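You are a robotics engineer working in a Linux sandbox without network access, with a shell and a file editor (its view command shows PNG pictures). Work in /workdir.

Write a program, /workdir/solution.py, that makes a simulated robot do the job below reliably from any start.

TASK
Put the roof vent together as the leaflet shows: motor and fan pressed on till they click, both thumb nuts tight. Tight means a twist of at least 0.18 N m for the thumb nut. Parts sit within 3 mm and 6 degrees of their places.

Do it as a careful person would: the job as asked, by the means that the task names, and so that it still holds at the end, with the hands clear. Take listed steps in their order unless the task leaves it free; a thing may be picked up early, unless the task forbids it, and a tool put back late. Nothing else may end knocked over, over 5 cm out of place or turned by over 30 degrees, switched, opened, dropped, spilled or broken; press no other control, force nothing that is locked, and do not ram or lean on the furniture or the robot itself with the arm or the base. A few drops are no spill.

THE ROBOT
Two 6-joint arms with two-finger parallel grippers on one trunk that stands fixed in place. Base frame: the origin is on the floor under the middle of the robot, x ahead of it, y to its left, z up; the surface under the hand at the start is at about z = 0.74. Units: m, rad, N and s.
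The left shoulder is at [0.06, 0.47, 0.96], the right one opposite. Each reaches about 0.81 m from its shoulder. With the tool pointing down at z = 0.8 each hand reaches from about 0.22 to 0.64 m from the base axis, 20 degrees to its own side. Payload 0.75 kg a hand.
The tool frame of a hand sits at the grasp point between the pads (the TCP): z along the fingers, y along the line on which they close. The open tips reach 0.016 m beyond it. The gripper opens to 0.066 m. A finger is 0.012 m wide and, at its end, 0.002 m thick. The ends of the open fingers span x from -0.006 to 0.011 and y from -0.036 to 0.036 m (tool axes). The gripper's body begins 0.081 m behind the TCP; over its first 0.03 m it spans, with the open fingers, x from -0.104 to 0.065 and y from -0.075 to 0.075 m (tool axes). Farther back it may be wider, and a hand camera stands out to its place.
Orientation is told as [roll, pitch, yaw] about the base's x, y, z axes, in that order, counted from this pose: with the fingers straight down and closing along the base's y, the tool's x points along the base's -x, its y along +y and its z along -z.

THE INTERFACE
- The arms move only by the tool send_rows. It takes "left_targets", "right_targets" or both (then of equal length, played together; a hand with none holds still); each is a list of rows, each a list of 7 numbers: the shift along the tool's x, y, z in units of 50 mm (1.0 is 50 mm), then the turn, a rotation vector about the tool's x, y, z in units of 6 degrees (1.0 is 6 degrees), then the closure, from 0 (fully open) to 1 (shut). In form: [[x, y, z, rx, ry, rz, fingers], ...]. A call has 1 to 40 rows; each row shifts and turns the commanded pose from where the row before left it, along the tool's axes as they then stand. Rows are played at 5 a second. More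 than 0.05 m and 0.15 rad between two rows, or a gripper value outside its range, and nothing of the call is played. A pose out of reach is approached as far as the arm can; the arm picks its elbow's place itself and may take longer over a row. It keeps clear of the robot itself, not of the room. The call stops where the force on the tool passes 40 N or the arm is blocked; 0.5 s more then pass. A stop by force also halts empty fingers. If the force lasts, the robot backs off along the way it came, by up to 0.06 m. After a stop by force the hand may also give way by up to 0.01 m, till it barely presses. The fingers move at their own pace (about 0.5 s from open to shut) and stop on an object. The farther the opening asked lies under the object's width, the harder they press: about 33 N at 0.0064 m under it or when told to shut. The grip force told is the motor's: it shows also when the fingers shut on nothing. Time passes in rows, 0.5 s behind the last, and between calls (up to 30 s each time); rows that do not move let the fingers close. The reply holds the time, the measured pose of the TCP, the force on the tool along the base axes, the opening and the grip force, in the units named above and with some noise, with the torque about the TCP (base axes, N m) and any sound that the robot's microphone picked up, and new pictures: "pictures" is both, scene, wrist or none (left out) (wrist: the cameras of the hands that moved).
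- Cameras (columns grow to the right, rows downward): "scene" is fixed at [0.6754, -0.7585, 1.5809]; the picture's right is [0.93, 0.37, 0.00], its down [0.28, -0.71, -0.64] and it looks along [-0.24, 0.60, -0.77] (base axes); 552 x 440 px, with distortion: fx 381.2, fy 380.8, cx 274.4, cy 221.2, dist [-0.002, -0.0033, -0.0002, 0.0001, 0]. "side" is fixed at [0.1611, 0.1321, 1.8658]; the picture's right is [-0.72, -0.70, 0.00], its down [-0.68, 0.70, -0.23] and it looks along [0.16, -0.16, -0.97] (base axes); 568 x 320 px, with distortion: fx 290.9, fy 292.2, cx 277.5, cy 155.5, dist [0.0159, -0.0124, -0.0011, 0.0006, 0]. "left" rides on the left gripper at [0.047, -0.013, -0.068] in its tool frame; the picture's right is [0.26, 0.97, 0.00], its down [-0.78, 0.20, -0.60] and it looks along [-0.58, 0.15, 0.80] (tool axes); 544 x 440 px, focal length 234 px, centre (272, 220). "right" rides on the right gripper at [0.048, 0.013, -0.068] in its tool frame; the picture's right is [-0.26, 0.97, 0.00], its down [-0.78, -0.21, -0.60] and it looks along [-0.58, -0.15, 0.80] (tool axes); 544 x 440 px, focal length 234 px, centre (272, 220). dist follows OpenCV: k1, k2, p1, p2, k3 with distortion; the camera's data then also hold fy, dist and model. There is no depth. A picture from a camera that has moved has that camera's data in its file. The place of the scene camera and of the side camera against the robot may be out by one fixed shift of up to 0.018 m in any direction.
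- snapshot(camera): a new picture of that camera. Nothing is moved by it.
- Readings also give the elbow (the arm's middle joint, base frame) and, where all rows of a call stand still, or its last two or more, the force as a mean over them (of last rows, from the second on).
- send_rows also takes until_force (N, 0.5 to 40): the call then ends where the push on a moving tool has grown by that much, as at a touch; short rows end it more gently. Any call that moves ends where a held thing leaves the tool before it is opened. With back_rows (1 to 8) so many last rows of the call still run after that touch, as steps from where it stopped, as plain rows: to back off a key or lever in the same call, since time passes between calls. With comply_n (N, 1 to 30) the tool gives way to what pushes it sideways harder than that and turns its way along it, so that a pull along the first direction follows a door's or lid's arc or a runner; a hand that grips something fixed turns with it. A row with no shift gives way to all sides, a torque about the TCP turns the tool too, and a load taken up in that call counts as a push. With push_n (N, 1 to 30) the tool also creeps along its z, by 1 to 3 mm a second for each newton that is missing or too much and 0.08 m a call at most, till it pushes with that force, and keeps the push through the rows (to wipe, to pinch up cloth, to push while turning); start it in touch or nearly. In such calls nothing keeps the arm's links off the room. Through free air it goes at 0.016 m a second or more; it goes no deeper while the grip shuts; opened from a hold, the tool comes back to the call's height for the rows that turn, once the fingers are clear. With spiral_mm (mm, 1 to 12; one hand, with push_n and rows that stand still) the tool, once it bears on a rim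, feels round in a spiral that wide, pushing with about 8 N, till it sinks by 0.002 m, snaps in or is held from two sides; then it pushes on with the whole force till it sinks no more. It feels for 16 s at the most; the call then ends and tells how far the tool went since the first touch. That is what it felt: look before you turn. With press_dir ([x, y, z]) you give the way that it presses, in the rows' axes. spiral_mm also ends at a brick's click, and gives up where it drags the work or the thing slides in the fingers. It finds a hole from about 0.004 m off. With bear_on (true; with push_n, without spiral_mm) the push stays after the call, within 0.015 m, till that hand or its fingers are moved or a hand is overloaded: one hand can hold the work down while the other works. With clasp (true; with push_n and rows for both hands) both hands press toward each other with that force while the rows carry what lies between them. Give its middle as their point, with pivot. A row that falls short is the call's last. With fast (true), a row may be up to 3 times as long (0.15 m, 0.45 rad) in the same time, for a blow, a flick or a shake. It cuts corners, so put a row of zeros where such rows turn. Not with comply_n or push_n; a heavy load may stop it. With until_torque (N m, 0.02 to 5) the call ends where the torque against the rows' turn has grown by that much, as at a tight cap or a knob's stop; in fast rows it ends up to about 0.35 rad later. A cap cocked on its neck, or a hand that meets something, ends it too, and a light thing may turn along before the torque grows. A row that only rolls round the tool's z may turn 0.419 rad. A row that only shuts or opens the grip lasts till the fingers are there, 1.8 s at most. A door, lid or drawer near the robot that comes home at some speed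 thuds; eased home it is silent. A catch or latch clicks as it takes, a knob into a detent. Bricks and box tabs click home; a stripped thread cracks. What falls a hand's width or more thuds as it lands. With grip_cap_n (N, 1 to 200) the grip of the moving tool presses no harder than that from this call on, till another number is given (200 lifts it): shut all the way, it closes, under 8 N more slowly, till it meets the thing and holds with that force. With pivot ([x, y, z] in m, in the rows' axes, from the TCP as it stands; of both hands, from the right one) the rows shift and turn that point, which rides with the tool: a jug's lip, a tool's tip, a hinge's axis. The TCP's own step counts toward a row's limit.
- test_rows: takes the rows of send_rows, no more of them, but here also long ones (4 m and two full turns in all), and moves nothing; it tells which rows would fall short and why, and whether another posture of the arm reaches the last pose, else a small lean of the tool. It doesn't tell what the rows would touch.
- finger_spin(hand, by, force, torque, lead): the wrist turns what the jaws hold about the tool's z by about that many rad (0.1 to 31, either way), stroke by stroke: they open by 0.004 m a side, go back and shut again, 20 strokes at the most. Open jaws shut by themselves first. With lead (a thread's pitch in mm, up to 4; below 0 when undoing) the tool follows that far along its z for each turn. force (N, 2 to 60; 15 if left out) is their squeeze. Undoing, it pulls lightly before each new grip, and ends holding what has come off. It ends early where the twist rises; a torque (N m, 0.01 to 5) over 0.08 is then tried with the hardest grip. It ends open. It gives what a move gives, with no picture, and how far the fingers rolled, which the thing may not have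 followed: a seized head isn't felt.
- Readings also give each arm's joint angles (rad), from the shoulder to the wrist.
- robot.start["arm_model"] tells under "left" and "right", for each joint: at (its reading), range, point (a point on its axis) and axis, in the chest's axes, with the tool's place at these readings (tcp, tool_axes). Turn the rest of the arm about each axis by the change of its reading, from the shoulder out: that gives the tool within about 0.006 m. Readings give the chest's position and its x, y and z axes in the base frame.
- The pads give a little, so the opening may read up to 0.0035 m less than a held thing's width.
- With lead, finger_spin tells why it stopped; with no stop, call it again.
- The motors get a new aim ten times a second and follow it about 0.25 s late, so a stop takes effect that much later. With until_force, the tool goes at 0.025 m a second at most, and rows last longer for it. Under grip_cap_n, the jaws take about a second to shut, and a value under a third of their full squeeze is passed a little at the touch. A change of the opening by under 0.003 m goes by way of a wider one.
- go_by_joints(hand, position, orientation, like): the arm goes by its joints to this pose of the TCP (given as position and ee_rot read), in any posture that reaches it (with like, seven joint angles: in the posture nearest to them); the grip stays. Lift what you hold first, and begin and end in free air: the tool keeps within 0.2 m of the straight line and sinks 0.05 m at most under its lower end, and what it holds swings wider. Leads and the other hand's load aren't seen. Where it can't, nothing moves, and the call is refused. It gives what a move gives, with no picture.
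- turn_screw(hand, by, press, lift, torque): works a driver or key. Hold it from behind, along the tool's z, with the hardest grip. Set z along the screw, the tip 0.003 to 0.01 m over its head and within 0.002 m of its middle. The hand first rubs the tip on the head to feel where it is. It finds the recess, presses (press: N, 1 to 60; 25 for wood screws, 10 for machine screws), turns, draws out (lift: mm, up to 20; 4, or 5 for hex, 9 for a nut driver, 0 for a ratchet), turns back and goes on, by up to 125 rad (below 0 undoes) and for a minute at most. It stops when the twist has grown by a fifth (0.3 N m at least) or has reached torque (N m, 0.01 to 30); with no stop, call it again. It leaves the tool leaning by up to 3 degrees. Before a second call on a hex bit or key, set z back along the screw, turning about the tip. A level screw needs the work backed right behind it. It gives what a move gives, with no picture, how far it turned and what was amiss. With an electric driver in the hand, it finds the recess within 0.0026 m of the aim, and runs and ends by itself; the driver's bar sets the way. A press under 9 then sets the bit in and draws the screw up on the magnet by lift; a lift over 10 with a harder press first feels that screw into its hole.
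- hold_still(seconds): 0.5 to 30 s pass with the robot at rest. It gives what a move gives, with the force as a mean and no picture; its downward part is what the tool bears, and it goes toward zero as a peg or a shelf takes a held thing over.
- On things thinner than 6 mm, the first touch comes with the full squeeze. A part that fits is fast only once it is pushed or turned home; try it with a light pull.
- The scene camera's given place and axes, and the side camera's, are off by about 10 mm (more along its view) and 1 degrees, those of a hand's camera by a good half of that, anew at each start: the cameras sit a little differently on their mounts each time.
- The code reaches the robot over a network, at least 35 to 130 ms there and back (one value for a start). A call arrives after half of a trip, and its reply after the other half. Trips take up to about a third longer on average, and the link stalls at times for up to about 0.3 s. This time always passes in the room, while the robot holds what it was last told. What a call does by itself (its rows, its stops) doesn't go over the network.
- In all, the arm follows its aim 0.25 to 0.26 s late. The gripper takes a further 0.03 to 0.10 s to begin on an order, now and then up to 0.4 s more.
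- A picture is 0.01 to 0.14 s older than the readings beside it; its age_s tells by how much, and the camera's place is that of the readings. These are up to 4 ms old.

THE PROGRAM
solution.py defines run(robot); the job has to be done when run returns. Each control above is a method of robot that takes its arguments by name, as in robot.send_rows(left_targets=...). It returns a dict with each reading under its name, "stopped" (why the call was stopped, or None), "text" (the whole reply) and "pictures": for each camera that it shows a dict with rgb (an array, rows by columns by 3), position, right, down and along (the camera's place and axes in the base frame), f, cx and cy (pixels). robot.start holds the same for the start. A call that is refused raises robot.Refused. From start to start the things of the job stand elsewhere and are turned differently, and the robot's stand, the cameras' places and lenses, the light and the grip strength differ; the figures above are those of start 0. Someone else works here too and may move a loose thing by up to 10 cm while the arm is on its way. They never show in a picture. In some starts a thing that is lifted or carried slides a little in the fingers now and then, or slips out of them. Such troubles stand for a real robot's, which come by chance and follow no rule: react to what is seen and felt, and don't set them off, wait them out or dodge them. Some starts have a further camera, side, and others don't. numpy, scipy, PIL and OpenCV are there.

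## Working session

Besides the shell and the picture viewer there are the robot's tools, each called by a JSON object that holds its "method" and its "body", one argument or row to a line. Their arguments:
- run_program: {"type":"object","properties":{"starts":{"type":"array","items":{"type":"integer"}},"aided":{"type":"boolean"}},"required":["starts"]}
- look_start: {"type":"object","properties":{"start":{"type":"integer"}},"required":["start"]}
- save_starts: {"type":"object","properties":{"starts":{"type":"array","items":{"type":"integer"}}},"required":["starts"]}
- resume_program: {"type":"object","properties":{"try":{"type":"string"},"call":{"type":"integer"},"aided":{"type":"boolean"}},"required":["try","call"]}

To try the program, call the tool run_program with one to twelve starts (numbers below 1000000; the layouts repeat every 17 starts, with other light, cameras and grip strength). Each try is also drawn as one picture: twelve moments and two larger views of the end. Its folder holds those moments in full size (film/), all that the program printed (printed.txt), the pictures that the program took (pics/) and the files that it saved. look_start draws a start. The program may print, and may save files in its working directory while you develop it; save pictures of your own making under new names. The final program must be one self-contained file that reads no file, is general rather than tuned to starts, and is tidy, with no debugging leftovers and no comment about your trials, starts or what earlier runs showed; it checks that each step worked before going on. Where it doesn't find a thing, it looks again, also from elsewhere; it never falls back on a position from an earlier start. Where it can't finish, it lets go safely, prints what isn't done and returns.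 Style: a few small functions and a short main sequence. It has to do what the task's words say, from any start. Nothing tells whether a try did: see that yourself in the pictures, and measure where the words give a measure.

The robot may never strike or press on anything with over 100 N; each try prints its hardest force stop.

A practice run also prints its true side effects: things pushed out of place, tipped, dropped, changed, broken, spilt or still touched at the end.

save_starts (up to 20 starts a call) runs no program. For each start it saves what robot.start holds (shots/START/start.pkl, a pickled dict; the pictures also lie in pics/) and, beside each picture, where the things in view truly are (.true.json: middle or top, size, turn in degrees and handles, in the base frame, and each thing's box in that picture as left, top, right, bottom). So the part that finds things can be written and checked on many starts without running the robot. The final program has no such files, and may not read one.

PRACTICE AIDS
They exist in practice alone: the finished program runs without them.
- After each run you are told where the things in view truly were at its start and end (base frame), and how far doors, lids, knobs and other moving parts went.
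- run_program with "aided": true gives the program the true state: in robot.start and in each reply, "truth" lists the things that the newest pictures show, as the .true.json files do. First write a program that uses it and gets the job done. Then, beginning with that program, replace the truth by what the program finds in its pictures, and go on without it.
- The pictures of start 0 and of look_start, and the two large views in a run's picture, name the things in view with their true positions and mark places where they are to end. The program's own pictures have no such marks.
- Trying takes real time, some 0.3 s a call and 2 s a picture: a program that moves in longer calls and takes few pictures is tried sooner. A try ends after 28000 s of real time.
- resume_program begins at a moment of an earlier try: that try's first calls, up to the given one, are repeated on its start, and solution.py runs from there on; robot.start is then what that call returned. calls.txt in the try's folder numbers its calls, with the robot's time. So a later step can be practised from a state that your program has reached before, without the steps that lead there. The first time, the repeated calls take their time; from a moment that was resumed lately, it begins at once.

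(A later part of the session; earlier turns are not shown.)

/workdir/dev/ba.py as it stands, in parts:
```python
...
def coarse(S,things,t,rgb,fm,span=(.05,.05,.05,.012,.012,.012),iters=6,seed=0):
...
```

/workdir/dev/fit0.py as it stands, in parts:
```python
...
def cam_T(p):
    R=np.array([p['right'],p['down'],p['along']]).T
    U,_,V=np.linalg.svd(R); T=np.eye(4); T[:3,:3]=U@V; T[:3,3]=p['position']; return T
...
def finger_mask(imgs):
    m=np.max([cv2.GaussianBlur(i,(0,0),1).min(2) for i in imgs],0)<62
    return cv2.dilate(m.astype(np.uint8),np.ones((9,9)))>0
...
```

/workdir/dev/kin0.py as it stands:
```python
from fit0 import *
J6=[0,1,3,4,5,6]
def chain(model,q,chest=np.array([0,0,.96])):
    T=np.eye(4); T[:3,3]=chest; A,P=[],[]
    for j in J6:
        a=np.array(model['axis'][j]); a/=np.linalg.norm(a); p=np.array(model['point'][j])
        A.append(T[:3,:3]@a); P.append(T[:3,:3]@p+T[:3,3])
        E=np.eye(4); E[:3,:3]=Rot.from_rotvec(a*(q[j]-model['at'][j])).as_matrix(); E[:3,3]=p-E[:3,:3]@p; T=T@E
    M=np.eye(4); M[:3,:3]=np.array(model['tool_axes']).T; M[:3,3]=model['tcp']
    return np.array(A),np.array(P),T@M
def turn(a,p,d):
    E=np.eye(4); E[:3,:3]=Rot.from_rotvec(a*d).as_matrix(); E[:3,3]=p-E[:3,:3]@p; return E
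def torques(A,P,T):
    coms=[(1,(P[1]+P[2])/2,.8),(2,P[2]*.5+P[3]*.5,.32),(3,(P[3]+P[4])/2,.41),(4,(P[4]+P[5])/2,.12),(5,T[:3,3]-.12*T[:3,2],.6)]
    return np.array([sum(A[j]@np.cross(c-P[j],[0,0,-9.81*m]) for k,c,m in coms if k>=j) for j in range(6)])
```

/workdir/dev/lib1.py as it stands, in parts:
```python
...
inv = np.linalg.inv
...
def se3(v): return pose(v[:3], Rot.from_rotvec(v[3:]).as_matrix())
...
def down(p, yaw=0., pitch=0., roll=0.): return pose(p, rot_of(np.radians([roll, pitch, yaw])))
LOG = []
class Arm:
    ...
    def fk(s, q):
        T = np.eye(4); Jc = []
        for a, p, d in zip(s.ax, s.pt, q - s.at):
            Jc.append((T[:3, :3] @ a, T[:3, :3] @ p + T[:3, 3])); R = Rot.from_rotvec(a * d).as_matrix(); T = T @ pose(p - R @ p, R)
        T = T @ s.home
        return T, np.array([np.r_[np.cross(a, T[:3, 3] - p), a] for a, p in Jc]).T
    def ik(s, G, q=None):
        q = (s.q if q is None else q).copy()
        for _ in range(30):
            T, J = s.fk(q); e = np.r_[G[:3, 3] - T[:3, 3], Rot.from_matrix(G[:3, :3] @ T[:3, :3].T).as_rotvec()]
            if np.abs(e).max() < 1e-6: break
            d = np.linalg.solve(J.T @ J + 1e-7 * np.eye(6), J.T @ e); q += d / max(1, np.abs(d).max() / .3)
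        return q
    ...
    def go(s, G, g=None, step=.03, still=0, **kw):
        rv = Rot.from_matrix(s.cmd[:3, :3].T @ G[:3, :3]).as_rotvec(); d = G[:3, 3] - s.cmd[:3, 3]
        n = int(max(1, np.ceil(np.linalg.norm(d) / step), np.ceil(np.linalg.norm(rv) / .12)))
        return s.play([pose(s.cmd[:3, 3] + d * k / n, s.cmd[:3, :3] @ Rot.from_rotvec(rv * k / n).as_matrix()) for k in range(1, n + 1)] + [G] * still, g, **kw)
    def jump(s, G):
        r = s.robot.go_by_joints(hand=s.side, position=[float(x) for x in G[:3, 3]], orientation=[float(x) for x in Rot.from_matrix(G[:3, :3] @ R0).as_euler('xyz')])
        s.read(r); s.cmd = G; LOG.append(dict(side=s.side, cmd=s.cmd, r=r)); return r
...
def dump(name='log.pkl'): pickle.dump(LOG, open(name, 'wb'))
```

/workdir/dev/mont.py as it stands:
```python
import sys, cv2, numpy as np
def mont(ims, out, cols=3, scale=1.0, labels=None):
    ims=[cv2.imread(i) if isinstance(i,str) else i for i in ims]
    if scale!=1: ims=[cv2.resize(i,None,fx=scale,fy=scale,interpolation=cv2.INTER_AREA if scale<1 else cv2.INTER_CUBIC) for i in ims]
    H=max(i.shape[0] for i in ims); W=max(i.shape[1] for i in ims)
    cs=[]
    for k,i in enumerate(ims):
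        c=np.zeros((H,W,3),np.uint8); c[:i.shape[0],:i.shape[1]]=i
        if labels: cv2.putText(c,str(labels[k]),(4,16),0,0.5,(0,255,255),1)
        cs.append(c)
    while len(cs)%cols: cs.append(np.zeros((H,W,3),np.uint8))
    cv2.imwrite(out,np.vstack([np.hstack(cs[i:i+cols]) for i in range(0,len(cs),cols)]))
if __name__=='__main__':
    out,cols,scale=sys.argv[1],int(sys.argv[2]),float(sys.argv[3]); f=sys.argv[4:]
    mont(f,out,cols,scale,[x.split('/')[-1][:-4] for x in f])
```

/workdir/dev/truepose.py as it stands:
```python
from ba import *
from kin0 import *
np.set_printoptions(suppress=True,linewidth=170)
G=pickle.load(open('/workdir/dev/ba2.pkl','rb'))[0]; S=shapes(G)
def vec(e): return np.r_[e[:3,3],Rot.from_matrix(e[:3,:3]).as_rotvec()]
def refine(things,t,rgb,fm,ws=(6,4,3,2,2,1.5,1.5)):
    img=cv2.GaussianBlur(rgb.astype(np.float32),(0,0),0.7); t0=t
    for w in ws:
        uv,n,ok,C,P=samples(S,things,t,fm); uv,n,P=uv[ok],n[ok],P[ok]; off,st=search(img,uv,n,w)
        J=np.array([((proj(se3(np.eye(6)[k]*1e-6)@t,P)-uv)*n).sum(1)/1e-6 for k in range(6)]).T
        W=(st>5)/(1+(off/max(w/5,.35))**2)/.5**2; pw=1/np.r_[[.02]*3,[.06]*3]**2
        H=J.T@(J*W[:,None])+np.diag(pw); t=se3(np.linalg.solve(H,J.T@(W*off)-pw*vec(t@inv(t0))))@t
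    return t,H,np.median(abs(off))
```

View /workdir/view/m.png

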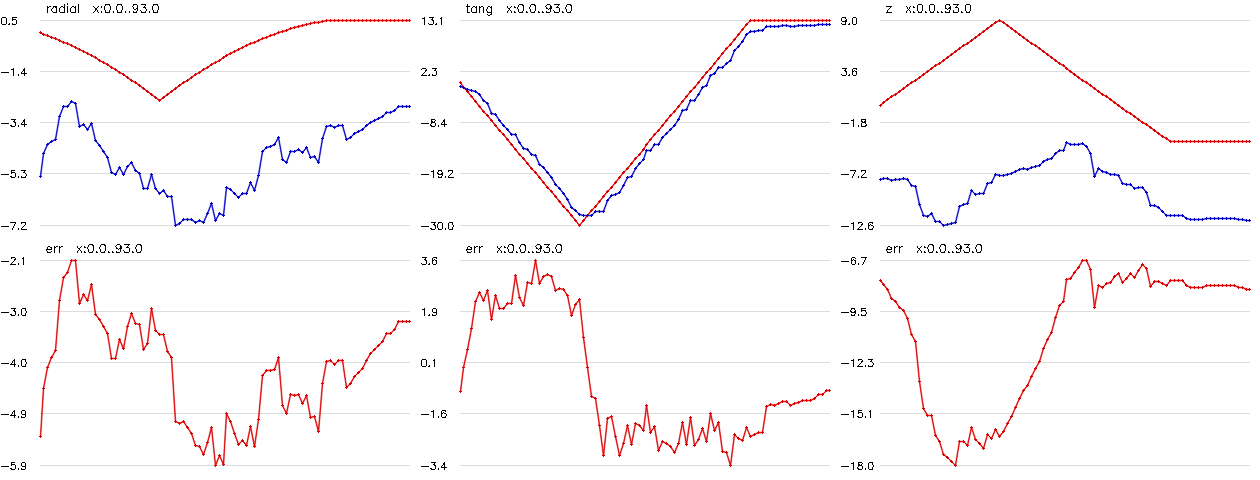

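```bash
cd /workdir
cat > dev/e6.py <<'EOF'
def run(robot):
    L, R = Arm(robot, 'left'), Arm(robot, 'right')
    LOG.append(dict(side=None, r=robot.start))
    W = dict(pictures='wrist', still=2)
    th = {t['name']: np.array(t['centre']) for t in robot.start['truth']}
    rng = np.random.default_rng(1)
    park = {'left': down([0.30, 0.42, 1.05]), 'right': down([0.30, -0.42, 1.05])}
    L.jump(park['left']); R.jump(park['right'])
    for A, sg in ((L, 1), (R, -1)):
        n = 0
        while n < 20:
            tgt = th['vent base'] if sg > 0 or n % 2 else th['vent dome']
            p = np.array([rng.uniform(.25, .6), rng.uniform(-.1, .35) * sg, rng.uniform(.9, 1.06)])
            G = down(p, rng.uniform(-130, 70) * sg, rng.normal() * 12 - 5, rng.normal() * 10)
            c = (inv(G) @ np.r_[tgt[:2], .76, 1])[:3] - [.047, 0, -.068]
            if not (-.55 < c[0] / c[2] < -.1 and abs(c[1] / c[2]) < .6): continue
            q = A.ik(G)
            if np.abs(A.fk(q)[0] - G).max() > 1e-4 or q[2] < .4 or q[4] < .4 or abs(q[5]) > 2.7 or abs(q[3]) > 1.2: continue
            A.go(G, **W); n += 1
        A.go(park[A.side])
    R.go(down([*th['vent dome'][:2] + [-.045, 0], .82]) if th['vent dome'][0] < .6 else down([.4, -.3, .9]))
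    for g in (0, .2, .4, .6, .8, 1): R.go(R.cmd, g=g, still=4, pictures='wrist')
    R.go(down([*R.cmd[:2, 3], .95]))
    L.go(down([.45, .42, .85]))
    for g in (0, .3, .6, 1): L.go(L.cmd, g=g, still=4, pictures='wrist')
    dump()
EOF
cat dev/lib1.py dev/e6.py > solution.py
```

```text
(no output)
```

{"method": "run_program", "body": {
  "starts": [7,2,9],
  "aided": true
}}

```text
start 7: the program ran to its end; ended at 168 s after 57 calls; force stops 0; side effects: none; picture: runs/007_start7/film.png
truly, at the start (base frame, m): vent base middle [0.412, -0.005, 0.794], turned 93.0 degrees; fly screen middle [0.458, 0.279, 0.749], turned -171.0 degrees; vent dome middle [0.425, -0.25, 0.765], turned 97.0 degrees; spacer middle [0.552, 0.025, 0.76], turned 143.0 degrees; spacer middle [0.28, 0.043, 0.76], turned -25.0 degrees; fan motor middle [0.325, 0.177, 0.76], turned -152.0 degrees; fan middle [0.303, 0.366, 0.753], turned 143.0 degrees; thumb nut middle [0.318, -0.408, 0.747], turned -33.0 degrees; thumb nut middle [0.224, -0.214, 0.747], turned 95.0 degrees
truly, at the end (base frame, m): vent base middle [0.412, -0.005, 0.794], turned 93.0 degrees; fly screen middle [0.458, 0.279, 0.749], turned -171.0 degrees; vent dome middle [0.425, -0.25, 0.765], turned 97.0 degrees; spacer middle [0.552, 0.025, 0.76], turned 143.0 degrees; spacer middle [0.28, 0.043, 0.76], turned -25.0 degrees; fan motor middle [0.325, 0.177, 0.76], turned -152.0 degrees; fan middle [0.303, 0.366, 0.753], turned 143.0 degrees; thumb nut middle [0.318, -0.408, 0.747], turned -33.0 degrees; thumb nut middle [0.224, -0.214, 0.747], turned 95.0 degrees; leaflet middle [0.738, -0.022, 0.873], turned -96.0 degrees

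start 2: the program ran to its end; ended at 176 s after 57 calls; force stops 0; side effects: none; picture: runs/007_start2/film.png
truly, at the start (base frame, m): vent base middle [0.474, 0.087, 0.794], turned 84.0 degrees; fly screen middle [0.496, 0.324, 0.749], turned -87.0 degrees; vent dome middle [0.544, -0.27, 0.765], turned 6.0 degrees; spacer middle [0.635, -0.077, 0.76], turned 35.0 degrees; spacer middle [0.339, -0.252, 0.76], turned -79.0 degrees; fan motor middle [0.273, 0.093, 0.76], turned -155.0 degrees; fan middle [0.345, 0.409, 0.753], turned -160.0 degrees; thumb nut middle [0.508, -0.069, 0.747], turned 5.0 degrees; thumb nut middle [0.343, -0.09, 0.747], turned 164.0 degrees
truly, at the end (base frame, m): vent base middle [0.474, 0.087, 0.794], turned 84.0 degrees; fly screen middle [0.496, 0.324, 0.749], turned -87.0 degrees; vent dome middle [0.544, -0.27, 0.765], turned 6.0 degrees; spacer middle [0.635, -0.077, 0.76], turned 35.0 degrees; spacer middle [0.339, -0.252, 0.76], turned -79.0 degrees; fan motor middle [0.273, 0.093, 0.76], turned -155.0 degrees; fan middle [0.345, 0.409, 0.753], turned -160.0 degrees; thumb nut middle [0.508, -0.069, 0.747], turned 5.0 degrees; thumb nut middle [0.343, -0.09, 0.747], turned 164.0 degrees; leaflet middle [0.77, 0.192, 0.873], turned -89.0 degrees

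start 9: the program ran to its end; ended at 156 s after 57 calls; force stops 0; side effects: none; picture: runs/007_start9/film.png
truly, at the start (base frame, m): vent base middle [0.471, 0.001, 0.794], turned -115.0 degrees; fly screen middle [0.557, 0.252, 0.749], turned 93.0 degrees; vent dome middle [0.556, -0.353, 0.765], turned -29.0 degrees; spacer middle [0.435, -0.17, 0.76], turned -90.0 degrees; spacer middle [0.308, -0.049, 0.76], turned -176.0 degrees; fan motor middle [0.284, 0.007, 0.76], turned 159.0 degrees; fan middle [0.4, 0.253, 0.753], turned 20.0 degrees; thumb nut middle [0.33, -0.312, 0.747], turned -55.0 degrees; thumb nut middle [0.364, -0.251, 0.747], turned -175.0 degrees
truly, at the end (base frame, m): vent base middle [0.471, 0.001, 0.794], turned -115.0 degrees; fly screen middle [0.557, 0.252, 0.749], turned 93.0 degrees; vent dome middle [0.556, -0.353, 0.765], turned -29.0 degrees; spacer middle [0.435, -0.17, 0.76], turned -90.0 degrees; spacer middle [0.308, -0.049, 0.76], turned -176.0 degrees; fan motor middle [0.284, 0.007, 0.76], turned 159.0 degrees; fan middle [0.4, 0.253, 0.753], turned 20.0 degrees; thumb nut middle [0.33, -0.312, 0.747], turned -55.0 degrees; thumb nut middle [0.364, -0.251, 0.747], turned -175.0 degrees
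```

```bash
cd /workdir/dev; grep -h STOP ../runs/007*/printed.txt | cut -c1-200; cat > k3.py <<'EOF'
from truepose import *
import sys
for run in sys.argv[1:]:
    L=pickle.load(open(f'../runs/{run}/log.pkl','rb')); things=L[0]['r']['truth']; out={}
    for side in ('left','right'):
        V=[l['r'] for l in L[1:] if side in l['r']['pictures'] and l['side']==side][:20]
        fm=finger_mask([r['pictures'][side]['rgb'] for r in V]); D=[]
        for r in V:
            p=r['pictures'][side]; best=None
            for seed in range(3):
                t=coarse(S,things,inv(cam_T(p)),p['rgb'],fm,span=(.07,.07,.07,.015,.015,.015),seed=seed); t,H,m=refine(things,t,p['rgb'],fm)
                if best is None or m<best[2]: best=t,H,m
                if m<.28: break
            t,H,m=best; A,Pj,Tt=chain(L[0]['r']['arm_model'][side],r[side+'_joint angles'])
            D.append(dict(t=t,H=H,m=m,A=A,P=Pj,tau=torques(A,Pj,Tt),C=cam_T(p),q=np.array(r[side+'_joint angles'])[J6],Tt=Tt))
        out[side]=D; print(run,side,np.round([d['m'] for d in D],2))
    pickle.dump(out,open(f'poses_{run}.pkl','wb'))
EOF
(OMP_NUM_THREADS=1 python3 k3.py 007_start7 007_start9 & OMP_NUM_THREADS=1 python3 k3.py 007_start2; wait)
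cat > k4.py <<'EOF'
from truepose import *
def err(x,d):
    E=se3(x[18:24]); q=d['q']
    for j in range(6): E=E@turn(d['A'][j],d['P'][j],x[j]+x[12+j]*d['tau'][j]+x[24+j]*(q[j]-QM[j])+x[30+j]*np.tanh(d['tau'][j]/.05))
    return vec(d['t']@E@d['C']@se3(x[6:12]))
z=[1e-7]*6
for run in ['007_start7','007_start2','007_start9']:
  for side,D in pickle.load(open(f'poses_{run}.pkl','rb')).items():
    D=[d for d in D if d['m']<.33]; QM=np.mean([d['q'] for d in D],0)
    for d in D: d['W']=np.linalg.cholesky(inv(inv(d['H']/9)+np.diag([1e-4**2]*3+[5e-4**2]*3))).T
    o=[.05]*6+[.006]*3+[.01]*3
    for name,sd in [('off',o+z*4),('sag',o+[.02]*6+z*3),('base',o+z+[.01]*6+z*2),('gain',o+z*2+[.02]*6+z),('play',o+z*3+[.02]*6)]:
        s=least_squares(lambda x:np.concatenate([d['W']@err(x,d) for d in D]+[x/sd]),np.zeros(36),loss='soft_l1',x_scale=sd)
        e=np.array([err(s.x,d) for d in D]); ex={'off':np.r_[np.degrees(s.x[:6]),s.x[6:9]*1e3,np.degrees(s.x[9:12])],'sag':np.degrees(s.x[12:18]),'base':s.x[18:24]*1e3,'gain':s.x[24:30]*100,'play':np.degrees(s.x[30:])}[name]
        print(run,side,len(D),name,round(s.cost),'rms mm %.2f deg %.2f'%(np.sqrt((e[:,:3]**2).sum(1).mean())*1e3,np.degrees(np.sqrt((e[:,3:]**2).sum(1).mean()))),ex.round(2))
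EOF
python3 k4.py
```

```text
007_start2 left [0.23 0.26 0.22 0.3  0.26 0.18 0.23 0.19 0.17 0.23 0.2  0.25 0.19 0.23 0.23 0.22 0.19 0.26 0.23 0.24]
007_start2 right [0.19 0.29 0.14 0.24 0.15 0.26 0.19 0.18 0.16 0.19 0.12 0.23 0.21 0.26 0.15 0.17 0.11 0.27 0.13 0.19]
007_start7 left [0.26 0.29 0.2  0.23 0.29 0.19 0.19 0.27 0.28 0.19 0.26 0.3  0.2  0.24 0.31 0.26 0.26 0.28 0.2  0.19]
007_start7 right [0.16 0.21 0.28 0.21 0.19 0.2  0.21 0.28 0.2  0.25 0.25 0.24 0.18 0.26 0.23 0.21 0.19 0.23 0.28 0.26]
007_start9 left [0.28 0.35 0.29 0.29 0.34 0.28 0.38 0.21 0.3  0.24 0.28 0.24 0.25 0.18 0.24 0.28 0.35 0.24 0.37 0.26]
007_start9 right [0.2  0.23 0.26 0.25 0.14 0.28 0.15 0.29 0.21 0.28 0.12 0.29 0.22 0.25 0.21 0.24 0.24 0.28 0.31 0.24]
007_start7 left 20 off 119 rms mm 1.51 deg 0.19 [-1.1   0.5  -0.66  2.37  1.16 -0.62 -0.48 -3.74  0.05 -0.33  0.31 -0.05]
007_start7 left 20 sag 91 rms mm 1.30 deg 0.18 [ 0.   -0.04  0.01 -1.22 -0.63 -0.  ]
007_start7 left 20 base 31 rms mm 0.83 deg 0.14 [ 7.08 -1.98  1.97 -2.18 -4.43 -2.29]
007_start7 left 20 gain 88 rms mm 1.25 deg 0.18 [-0.36 -0.03  0.16  0.76  0.24 -0.05]
007_start7 left 20 play 104 rms mm 1.42 deg 0.21 [-0.    0.07 -0.09 -0.14 -0.   -0.03]
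007_start7 right 20 off 61 rms mm 1.75 deg 0.27 [-0.96 -0.59  0.87  2.74 -1.04 -1.58 -2.1  -3.26 -8.29 -0.6   0.06 -0.05]
007_start7 right 20 sag 38 rms mm 1.65 deg 0.27 [ 0.    0.06  0.02  0.31  0.1  -0.  ]
007_start7 right 20 base 26 rms mm 1.51 deg 0.25 [ 2.8   1.28  0.6   2.63 -5.97  0.65]
007_start7 right 20 gain 35 rms mm 1.64 deg 0.28 [ 0.12  0.3  -0.19 -0.22 -0.13  0.02]
007_start7 right 20 play 59 rms mm 1.73 deg 0.27 [ 0.   -0.08  0.12  0.02 -0.01 -0.02]
007_start2 left 20 off 34 rms mm 1.29 deg 0.20 [ 1.13  0.33 -0.28 -3.2  -0.48 -0.6  -4.44  3.08 -4.1   0.18 -0.05  0.18]
007_start2 left 20 sag 33 rms mm 1.27 deg 0.21 [-0.   -0.01  0.04 -0.11  0.04  0.  ]
007_start2 left 20 base 26 rms mm 0.92 deg 0.15 [-0.32  1.64 -1.38  2.87  0.1  -0.43]
007_start2 left 20 gain 30 rms mm 1.28 deg 0.21 [-0.1  -0.26 -0.13  0.12 -0.05  0.03]
007_start2 left 20 play 34 rms mm 1.29 deg 0.20 [-0.    0.05 -0.04 -0.    0.    0.  ]
007_start2 right 20 off 138 rms mm 2.28 deg 0.40 [-0.69 -0.03 -0.29  2.22  0.49 -0.05 -0.12  3.01  6.9   0.1  -0.12  0.07]
007_start2 right 20 sag 114 rms mm 2.28 deg 0.39 [ 0.    0.04 -0.32  1.03  0.36 -0.  ]
007_start2 right 20 base 23 rms mm 1.17 deg 0.20 [-7.82  1.42  0.94  2.44  8.05 -3.41]
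007_start2 right 20 gain 102 rms mm 2.44 deg 0.42 [ 0.35  0.27 -0.13 -0.8  -0.38 -0.02]
007_start2 right 20 play 122 rms mm 2.36 deg 0.40 [-0.   -0.02 -0.04  0.11 -0.01  0.  ]
007_start9 left 15 off 157 rms mm 3.01 deg 0.44 [-1.18  0.16 -0.46  1.44  2.29 -5.33 -1.4   4.64  0.11  0.23 -0.57  0.  ]
007_start9 left 15 sag 146 rms mm 2.75 deg 0.42 [-0.   -0.08  0.07 -0.75 -0.78  0.  ]
007_start9 left 15 base 27 rms mm 0.84 deg 0.15 [ 4.94  0.68  1.32 -0.21  3.88 -1.67]
007_start9 left 15 gain 117 rms mm 2.56 deg 0.44 [-0.99 -0.22  0.4   0.36  0.67 -0.3 ]
007_start9 left 15 play 154 rms mm 2.94 deg 0.44 [ 0.    0.04 -0.07 -0.08  0.03  0.06]
007_start9 right 20 off 118 rms mm 2.35 deg 0.33 [-0.8   0.17 -0.49  1.78  1.17  2.62  0.11  1.54  6.23 -0.15  0.63  0.36]
007_start9 right 20 sag 106 rms mm 2.29 deg 0.34 [ 0.   -0.02  0.13 -0.41  0.27 -0.01]
007_start9 right 20 base 30 rms mm 1.50 deg 0.25 [ 2.13 -1.58  0.64  1.23  1.3   0.56]
007_start9 right 20 gain 101 rms mm 2.27 deg 0.32 [-0.19 -0.42 -0.19  0.35 -0.3  -0.07]
007_start9 right 20 play 112 rms mm 2.28 deg 0.33 [-0.    0.04 -0.08 -0.05  0.04 -0.11]
```

```bash
cd /workdir/dev; python3 -c "
import pickle,cv2,numpy as np
from mont import mont
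L=pickle.load(open('../runs/007_start7/log.pkl','rb'))
V=[l['r'] for l in L[1:] if 'right' in l['r']['pictures'] and l['side']=='right'][20:]
print([r['right_grip_width'] for r in V])
ims=[]
for i in (0,2,4,5):
    im=(255*(V[i]['pictures']['right']['rgb'][...,::-1]/255.)**.55).astype(np.uint8); im=cv2.resize(im[120:],None,fx=1.5,fy=1.5,interpolation=cv2.INTER_CUBIC)
    for x in range(0,544,50): cv2.putText(im,str(x),(int(x*1.5),10),0,.35,(0,0,255)); cv2.line(im,(int(x*1.5),0),(int(x*1.5),5),(0,0,255))
    for y in range(150,440,50): cv2.putText(im,str(y),(6,int((y-120)*1.5)+4),0,.35,(0,0,255)); cv2.line(im,(0,int((y-120)*1.5)),(5,int((y-120)*1.5)),(0,0,255))
    ims.append(im)
mont(ims,'../view/m.png',2)"
```

```text
[0.0659, 0.0529, 0.04, 0.0259, 0.013, 0.0]
```

View /workdir/view/m.png

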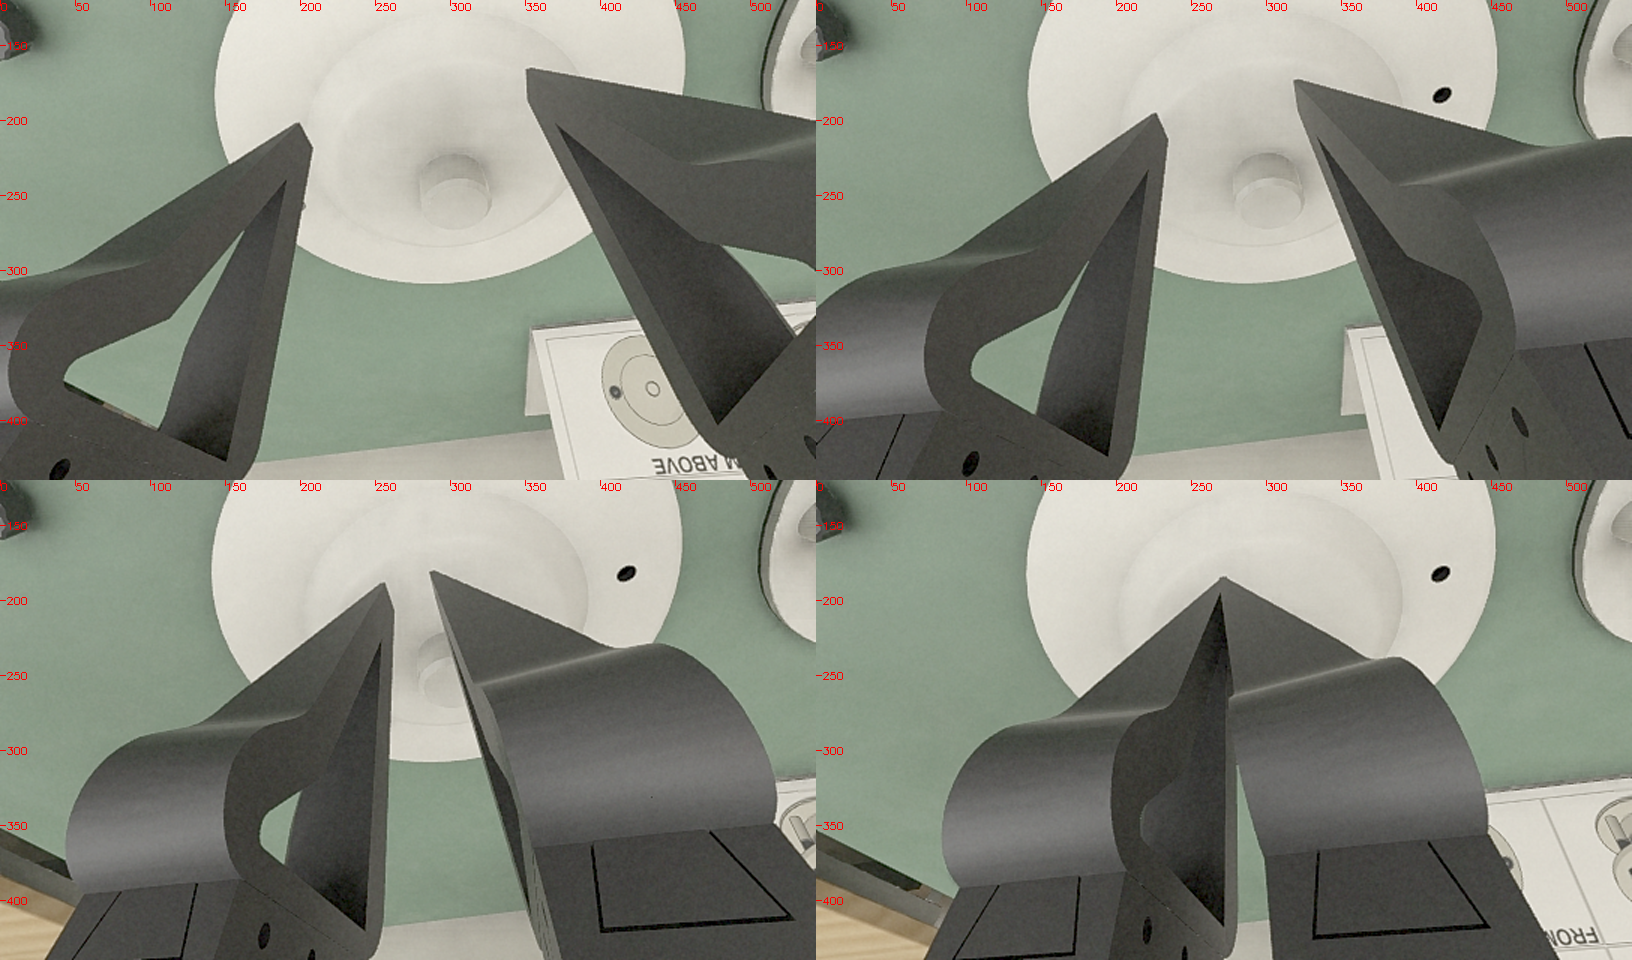

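```bash
cd /workdir && ls && ls dev && cat dev/lib1.py
```

```text
dev
pics
runs
shots
solution.py
start0
view
ba.py
ba2.pkl
ba2.py
ba_T.pkl
crop.py
e1.py
e2.py
e3.py
e4.py
e5.py
e6.py
fit0.py
k1.py
k2.py
k3.py
k4.py
kin0.py
lib0.py
lib1.py
mont.py
plot.py
poses_007_start2.pkl
poses_007_start7.pkl
poses_007_start9.pkl
t1.pkl
t1.py
truepose.py
import numpy as np, pickle
from scipy.spatial.transform import Rotation as Rot
np.set_printoptions(suppress=True, linewidth=170)
inv = np.linalg.inv
R0 = np.diag([-1., 1., -1.]); J6 = [0, 1, 3, 4, 5, 6]
def pose(p, R):
    T = np.eye(4); T[:3, :3] = R; T[:3, 3] = p; return T
def se3(v): return pose(v[:3], Rot.from_rotvec(v[3:]).as_matrix())
def vec(T): return np.r_[T[:3, 3], Rot.from_matrix(T[:3, :3]).as_rotvec()]
def rot_of(e): return Rot.from_euler('xyz', e).as_matrix() @ R0
def down(p, yaw=0., pitch=0., roll=0.): return pose(p, rot_of(np.radians([roll, pitch, yaw])))
LOG = []
class Arm:
    def __init__(s, robot, side):
        s.robot, s.side = robot, side
        m = robot.start['arm_model'][side]; c = np.array(robot.start['chest position'])
        s.at = np.array(m['at'])[J6]; s.ax = np.array(m['axis'])[J6]; s.ax /= np.linalg.norm(s.ax, axis=1)[:, None]; s.pt = np.array(m['point'])[J6] + c
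        s.home = pose(m['tcp'] + c, Rot.from_matrix(np.array(m['tool_axes']).T).as_matrix())
        s.read(robot.start); s.cmd = s.T.copy(); s.g = 0.
    def fk(s, q):
        T = np.eye(4); Jc = []
        for a, p, d in zip(s.ax, s.pt, q - s.at):
            Jc.append((T[:3, :3] @ a, T[:3, :3] @ p + T[:3, 3])); R = Rot.from_rotvec(a * d).as_matrix(); T = T @ pose(p - R @ p, R)
        T = T @ s.home
        return T, np.array([np.r_[np.cross(a, T[:3, 3] - p), a] for a, p in Jc]).T
    def ik(s, G, q=None):
        q = (s.q if q is None else q).copy()
        for _ in range(30):
            T, J = s.fk(q); e = np.r_[G[:3, 3] - T[:3, 3], Rot.from_matrix(G[:3, :3] @ T[:3, :3].T).as_rotvec()]
            if np.abs(e).max() < 1e-6: break
            d = np.linalg.solve(J.T @ J + 1e-7 * np.eye(6), J.T @ e); q += d / max(1, np.abs(d).max() / .3)
        return q
    def read(s, r):
        s.r = r; s.T = pose(r[s.side + '_position'], rot_of(r[s.side + '_ee_rot']))
        s.q = np.array(r[s.side + '_joint angles'])[J6]; s.q = s.ik(s.T)
        s.f = np.array(r[s.side + '_force']); s.w = r[s.side + '_grip_width']
    def play(s, poses, g=None, **kw):
        s.g = s.g if g is None else g; rows = []
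        for T in poses:
            v = vec(inv(s.cmd) @ T); s.cmd = T; rows.append([float(x) for x in [*v[:3] / .05, *v[3:] / np.radians(6), s.g]])
        for i in range(0, len(rows), 40): r = s.robot.send_rows(**{s.side + '_targets': rows[i:i + 40]}, **kw)
        s.read(r)
        if r['stopped'] or 'out of reach' in r['text']:
            print('STOP', r['stopped'], [l for l in r['text'].split('\n') if 'reach' in l]); s.cmd = s.T.copy()
        LOG.append(dict(side=s.side, cmd=s.cmd, r=r)); return r
    def go(s, G, g=None, step=.03, still=0, **kw):
        rv = Rot.from_matrix(s.cmd[:3, :3].T @ G[:3, :3]).as_rotvec(); d = G[:3, 3] - s.cmd[:3, 3]
        n = int(max(1, np.ceil(np.linalg.norm(d) / step), np.ceil(np.linalg.norm(rv) / .12)))
        return s.play([pose(s.cmd[:3, 3] + d * k / n, s.cmd[:3, :3] @ Rot.from_rotvec(rv * k / n).as_matrix()) for k in range(1, n + 1)] + [G] * still, g, **kw)
    def jump(s, G):
        r = s.robot.go_by_joints(hand=s.side, position=[float(x) for x in G[:3, 3]], orientation=[float(x) for x in Rot.from_matrix(G[:3, :3] @ R0).as_euler('xyz')])
        s.read(r); s.cmd = G; LOG.append(dict(side=s.side, cmd=s.cmd, r=r)); return r
    def lag(s): return ((s.ik(s.cmd) - s.q) * 1e3).round(1)
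    def wait(s, t): s.read(s.robot.hold_still(seconds=t))
def extra(r):
    import re
    return [l for l in r['text'].split('\n') if not re.match(r'(left|right)[_ ](pos|ee|force|mean|ft|grip|finger|elbow|joint)|chest|time', l)]
def dump(name='log.pkl'): pickle.dump(LOG, open(name, 'wb'))
```

```bash
cd /workdir && cat dev/fit0.py && cat dev/ba2.py | head -150 && cat dev/truepose.py
```

```text
import numpy as np, cv2, pickle
from scipy.spatial.transform import Rotation as Rot
from scipy.ndimage import map_coordinates
from scipy.optimize import least_squares
def cam_T(p):
    R=np.array([p['right'],p['down'],p['along']]).T
    U,_,V=np.linalg.svd(R); T=np.eye(4); T[:3,:3]=U@V; T[:3,3]=p['position']; return T
def se3(v):
    T=np.eye(4); T[:3,:3]=Rot.from_rotvec(v[3:6]).as_matrix(); T[:3,3]=v[:3]; return T
def planar(x,y,yaw=0,z=0.74): return se3(np.array([x,y,z,0,0,yaw]))
inv=np.linalg.inv
def proj(T,P,f=233.9,c=(272,220)):
    Q=P@T[:3,:3].T+T[:3,3]
    return Q[:,:2]/Q[:,2:]*f+np.array(c)-0.5
def circle(cx,cy,r,z,n=90):
    a=np.linspace(0,2*np.pi,n,endpoint=False)
    return np.c_[cx+r*np.cos(a),cy+r*np.sin(a),np.full(n,z)], np.c_[-np.sin(a),np.cos(a),0*a]
def sides(cx,cy,r,z0,z1,C,n=10):
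    d=np.array([C[0]-cx,C[1]-cy]); D=np.hypot(*d); a0=np.arctan2(d[1],d[0]); b=np.arccos(min(r/D,1))
    z=np.linspace(z0,z1,n+2)[1:-1]
    P=np.vstack([np.c_[np.full(n,cx+r*np.cos(a)),np.full(n,cy+r*np.sin(a)),z] for a in (a0-b,a0+b)])
    return P,np.tile([0,0,1.],(2*n,1))
def hidden(P,C,tubes,eps=2e-4):
    out=np.zeros(len(P),bool); D=C-P
    for cx,cy,ri,ro,z0,z1 in tubes:
        with np.errstate(all='ignore'):
            ta,tb=(z0+eps-P[:,2])/D[:,2],(z1-eps-P[:,2])/D[:,2]
        t0,t1=np.clip(np.minimum(ta,tb),0,1),np.clip(np.maximum(ta,tb),0,1)
        q=P[:,:2]-[cx,cy]; d=D[:,:2]
        tm=np.clip(-(q*d).sum(1)/((d*d).sum(1)+1e-12),t0,t1)
        rad=lambda t: np.linalg.norm(q+d*t[:,None],axis=1)
        out|=(t1>t0)&(rad(tm)<ro-eps)&(np.maximum(rad(t0),rad(t1))>ri+eps)
    return out
def search(img,uv,nrm,w):
    s=np.arange(-w-1,w+1.01,0.5)
    X=uv[:,None,:]+s[None,:,None]*nrm[:,None,:]
    pr=np.stack([map_coordinates(img[...,c],[X[...,1],X[...,0]],order=1,mode='nearest') for c in range(3)],-1)
    g=np.linalg.norm(pr[:,2:]-pr[:,:-2],axis=2); s=s[1:-1]
    pk=(g[:,1:-1]>=g[:,:-2])&(g[:,1:-1]>g[:,2:])
    sc=np.sqrt(g[:,1:-1])*pk*np.exp(-0.5*(s[1:-1]/(0.7*w))**2)
    k=sc.argmax(1)+1; i=np.arange(len(uv))
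    a,b,c=g[i,k-1],g[i,k],g[i,k+1]
    off=s[k]+0.25*(a-c)/np.minimum(a-2*b+c,-1e-6)
    return off,b*(sc.max(1)>0)
def finger_mask(imgs):
    m=np.max([cv2.GaussianBlur(i,(0,0),1).min(2) for i in imgs],0)<62
    return cv2.dilate(m.astype(np.uint8),np.ones((9,9)))>0
def overlay(rgb,uv,scale=2,col=(0,0,255),im=None):
    if im is None: im=cv2.resize(rgb[...,::-1].copy(),None,fx=scale,fy=scale,interpolation=cv2.INTER_CUBIC)
    for u,v in (uv+0.5)*scale-0.5:
        if abs(u)<5e3 and abs(v)<5e3: cv2.circle(im,(int(round(u*16)),int(round(v*16))),12,col,-1,cv2.LINE_AA,4)
    return im
from ba import *
import copy
L=pickle.load(open('../runs/003_start12/log.pkl','rb')); things=copy.deepcopy(L[0]['r']['truth']); th0=L[0]['r']['truth']
V=[(l['side'],l['r']['pictures'][l['side']],l['r']) for l in L[2:] if l['side'] in l['r']['pictures']]
FM={s:finger_mask([p['rgb'] for a,p,_ in V if a==s]) for s in ('left','right')}
T=pickle.load(open('ba_T.pkl','rb'))
for bad,good in [(19,18),(20,18),(24,23),(25,23),(28,27),(21,0),(22,0)]:
    T[bad]=T[good]@cam_T(V[good][1])@inv(cam_T(V[bad][1]))
keys=[k for k in G if k not in('zs',)]
G0=dict(G); nv=len(V); nt=len(things); nk=len(keys)
IM=[cv2.GaussianBlur(p['rgb'].astype(np.float32),(0,0),0.7) for _,p,_ in V]
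for it,w in enumerate([8,6,4,3,3,2.5,2,2,2,2,1.5,1.5]):
    S=shapes(G); N=6*nv+3*nt+nk; H=np.zeros((N,N)); b=np.zeros(N); med=[]
    SS=[shapes(dict(G,**{k:G[k]+.01})) for k in keys]
    for i,((s,p,_),t) in enumerate(zip(V,T)):
        uv,n,ok,C,P=samples(S,things,t,FM[s]); off,st=search(IM[i],uv[ok],n[ok],w); n=n[ok]; uv=uv[ok]; P=P[ok]
        J=np.zeros((len(uv),N)); d=lambda q:((q-uv)*n).sum(1)
        for k in range(6): J[:,6*i+k]=d(proj(se3(np.eye(6)[k]*1e-6)@t,P))/1e-6
        if it>=3:
          for j in range(nt):
            for k in range(3):
                th=copy.deepcopy(things)
                if k<2: th[j]['centre'][k]+=1e-5
                elif th[j]['name'] in('vent base','vent dome'): th[j]['yaw']+=1e-5
                else: continue
                J[:,6*nv+3*j+k]=d(proj(t,world(S,th,C)[ok]))/1e-5
          for k in range(nk): J[:,6*nv+3*nt+k]=d(proj(t,world(SS[k],things,C)[ok]))/.01
        W=(st>5)/(1+(off/max(w/5,.35))**2)/.5**2; H+=J.T@(J*W[:,None]); b+=J.T@(W*off); med.append(np.median(abs(off)))
        e=t@cam_T(p); e=np.r_[e[:3,3],Rot.from_matrix(e[:3,:3]).as_rotvec()]; pw=1/np.r_[[.02]*3,[.06]*3]**2
        H[range(6*i,6*i+6),range(6*i,6*i+6)]+=pw; b[6*i:6*i+6]-=pw*e
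    for j in range(nt):
        e=np.r_[np.array(things[j]['centre'][:2])-th0[j]['centre'][:2],things[j]['yaw']-th0[j]['yaw']]; pw=1/np.array([.0001,.0001,.1])**2; ix=np.arange(3)+6*nv+3*j
        H[ix,ix]+=pw; b[ix]-=pw*e
    ix=np.arange(nk)+6*nv+3*nt; H[ix,ix]+=1/1.**2; b[ix]-=np.array([G[k]-G0[k] for k in keys])
    x=np.linalg.solve(H,b)
    T=[se3(x[6*i:6*i+6])@T[i] for i in range(nv)]
    for j in range(nt):
        e=x[6*nv+3*j:][:3]; things[j]['centre'][0]+=e[0]; things[j]['centre'][1]+=e[1]; things[j]['yaw']+=e[2]
    for k,v in zip(keys,x[ix]): G[k]+=v
print(np.round(med,2)); print({k:round(float(v),2) for k,v in G.items()})
print([(t['name'],((np.array(t['centre'])-t0['centre'])*1e3).round(2)[:2].tolist(),round(t['yaw']-t0['yaw'],2)) for t,t0 in zip(things,th0)])
pickle.dump((G,T,things),open('ba2.pkl','wb'))
for i,((s,p,r),t) in enumerate(zip(V,T)):
    true=inv(t); rd=cam_T(p)
    print(i,s,((true[:3,3]-rd[:3,3])*1e3).round(1),np.degrees(Rot.from_matrix(true[:3,:3]@rd[:3,:3].T).as_rotvec()).round(2),r[s+'_joint angles'])
from ba import *
from kin0 import *
np.set_printoptions(suppress=True,linewidth=170)
G=pickle.load(open('/workdir/dev/ba2.pkl','rb'))[0]; S=shapes(G)
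def vec(e): return np.r_[e[:3,3],Rot.from_matrix(e[:3,:3]).as_rotvec()]
def refine(things,t,rgb,fm,ws=(6,4,3,2,2,1.5,1.5)):
    img=cv2.GaussianBlur(rgb.astype(np.float32),(0,0),0.7); t0=t
    for w in ws:
        uv,n,ok,C,P=samples(S,things,t,fm); uv,n,P=uv[ok],n[ok],P[ok]; off,st=search(img,uv,n,w)
        J=np.array([((proj(se3(np.eye(6)[k]*1e-6)@t,P)-uv)*n).sum(1)/1e-6 for k in range(6)]).T
        W=(st>5)/(1+(off/max(w/5,.35))**2)/.5**2; pw=1/np.r_[[.02]*3,[.06]*3]**2
        H=J.T@(J*W[:,None])+np.diag(pw); t=se3(np.linalg.solve(H,J.T@(W*off)-pw*vec(t@inv(t0))))@t
    return t,H,np.median(abs(off))
```

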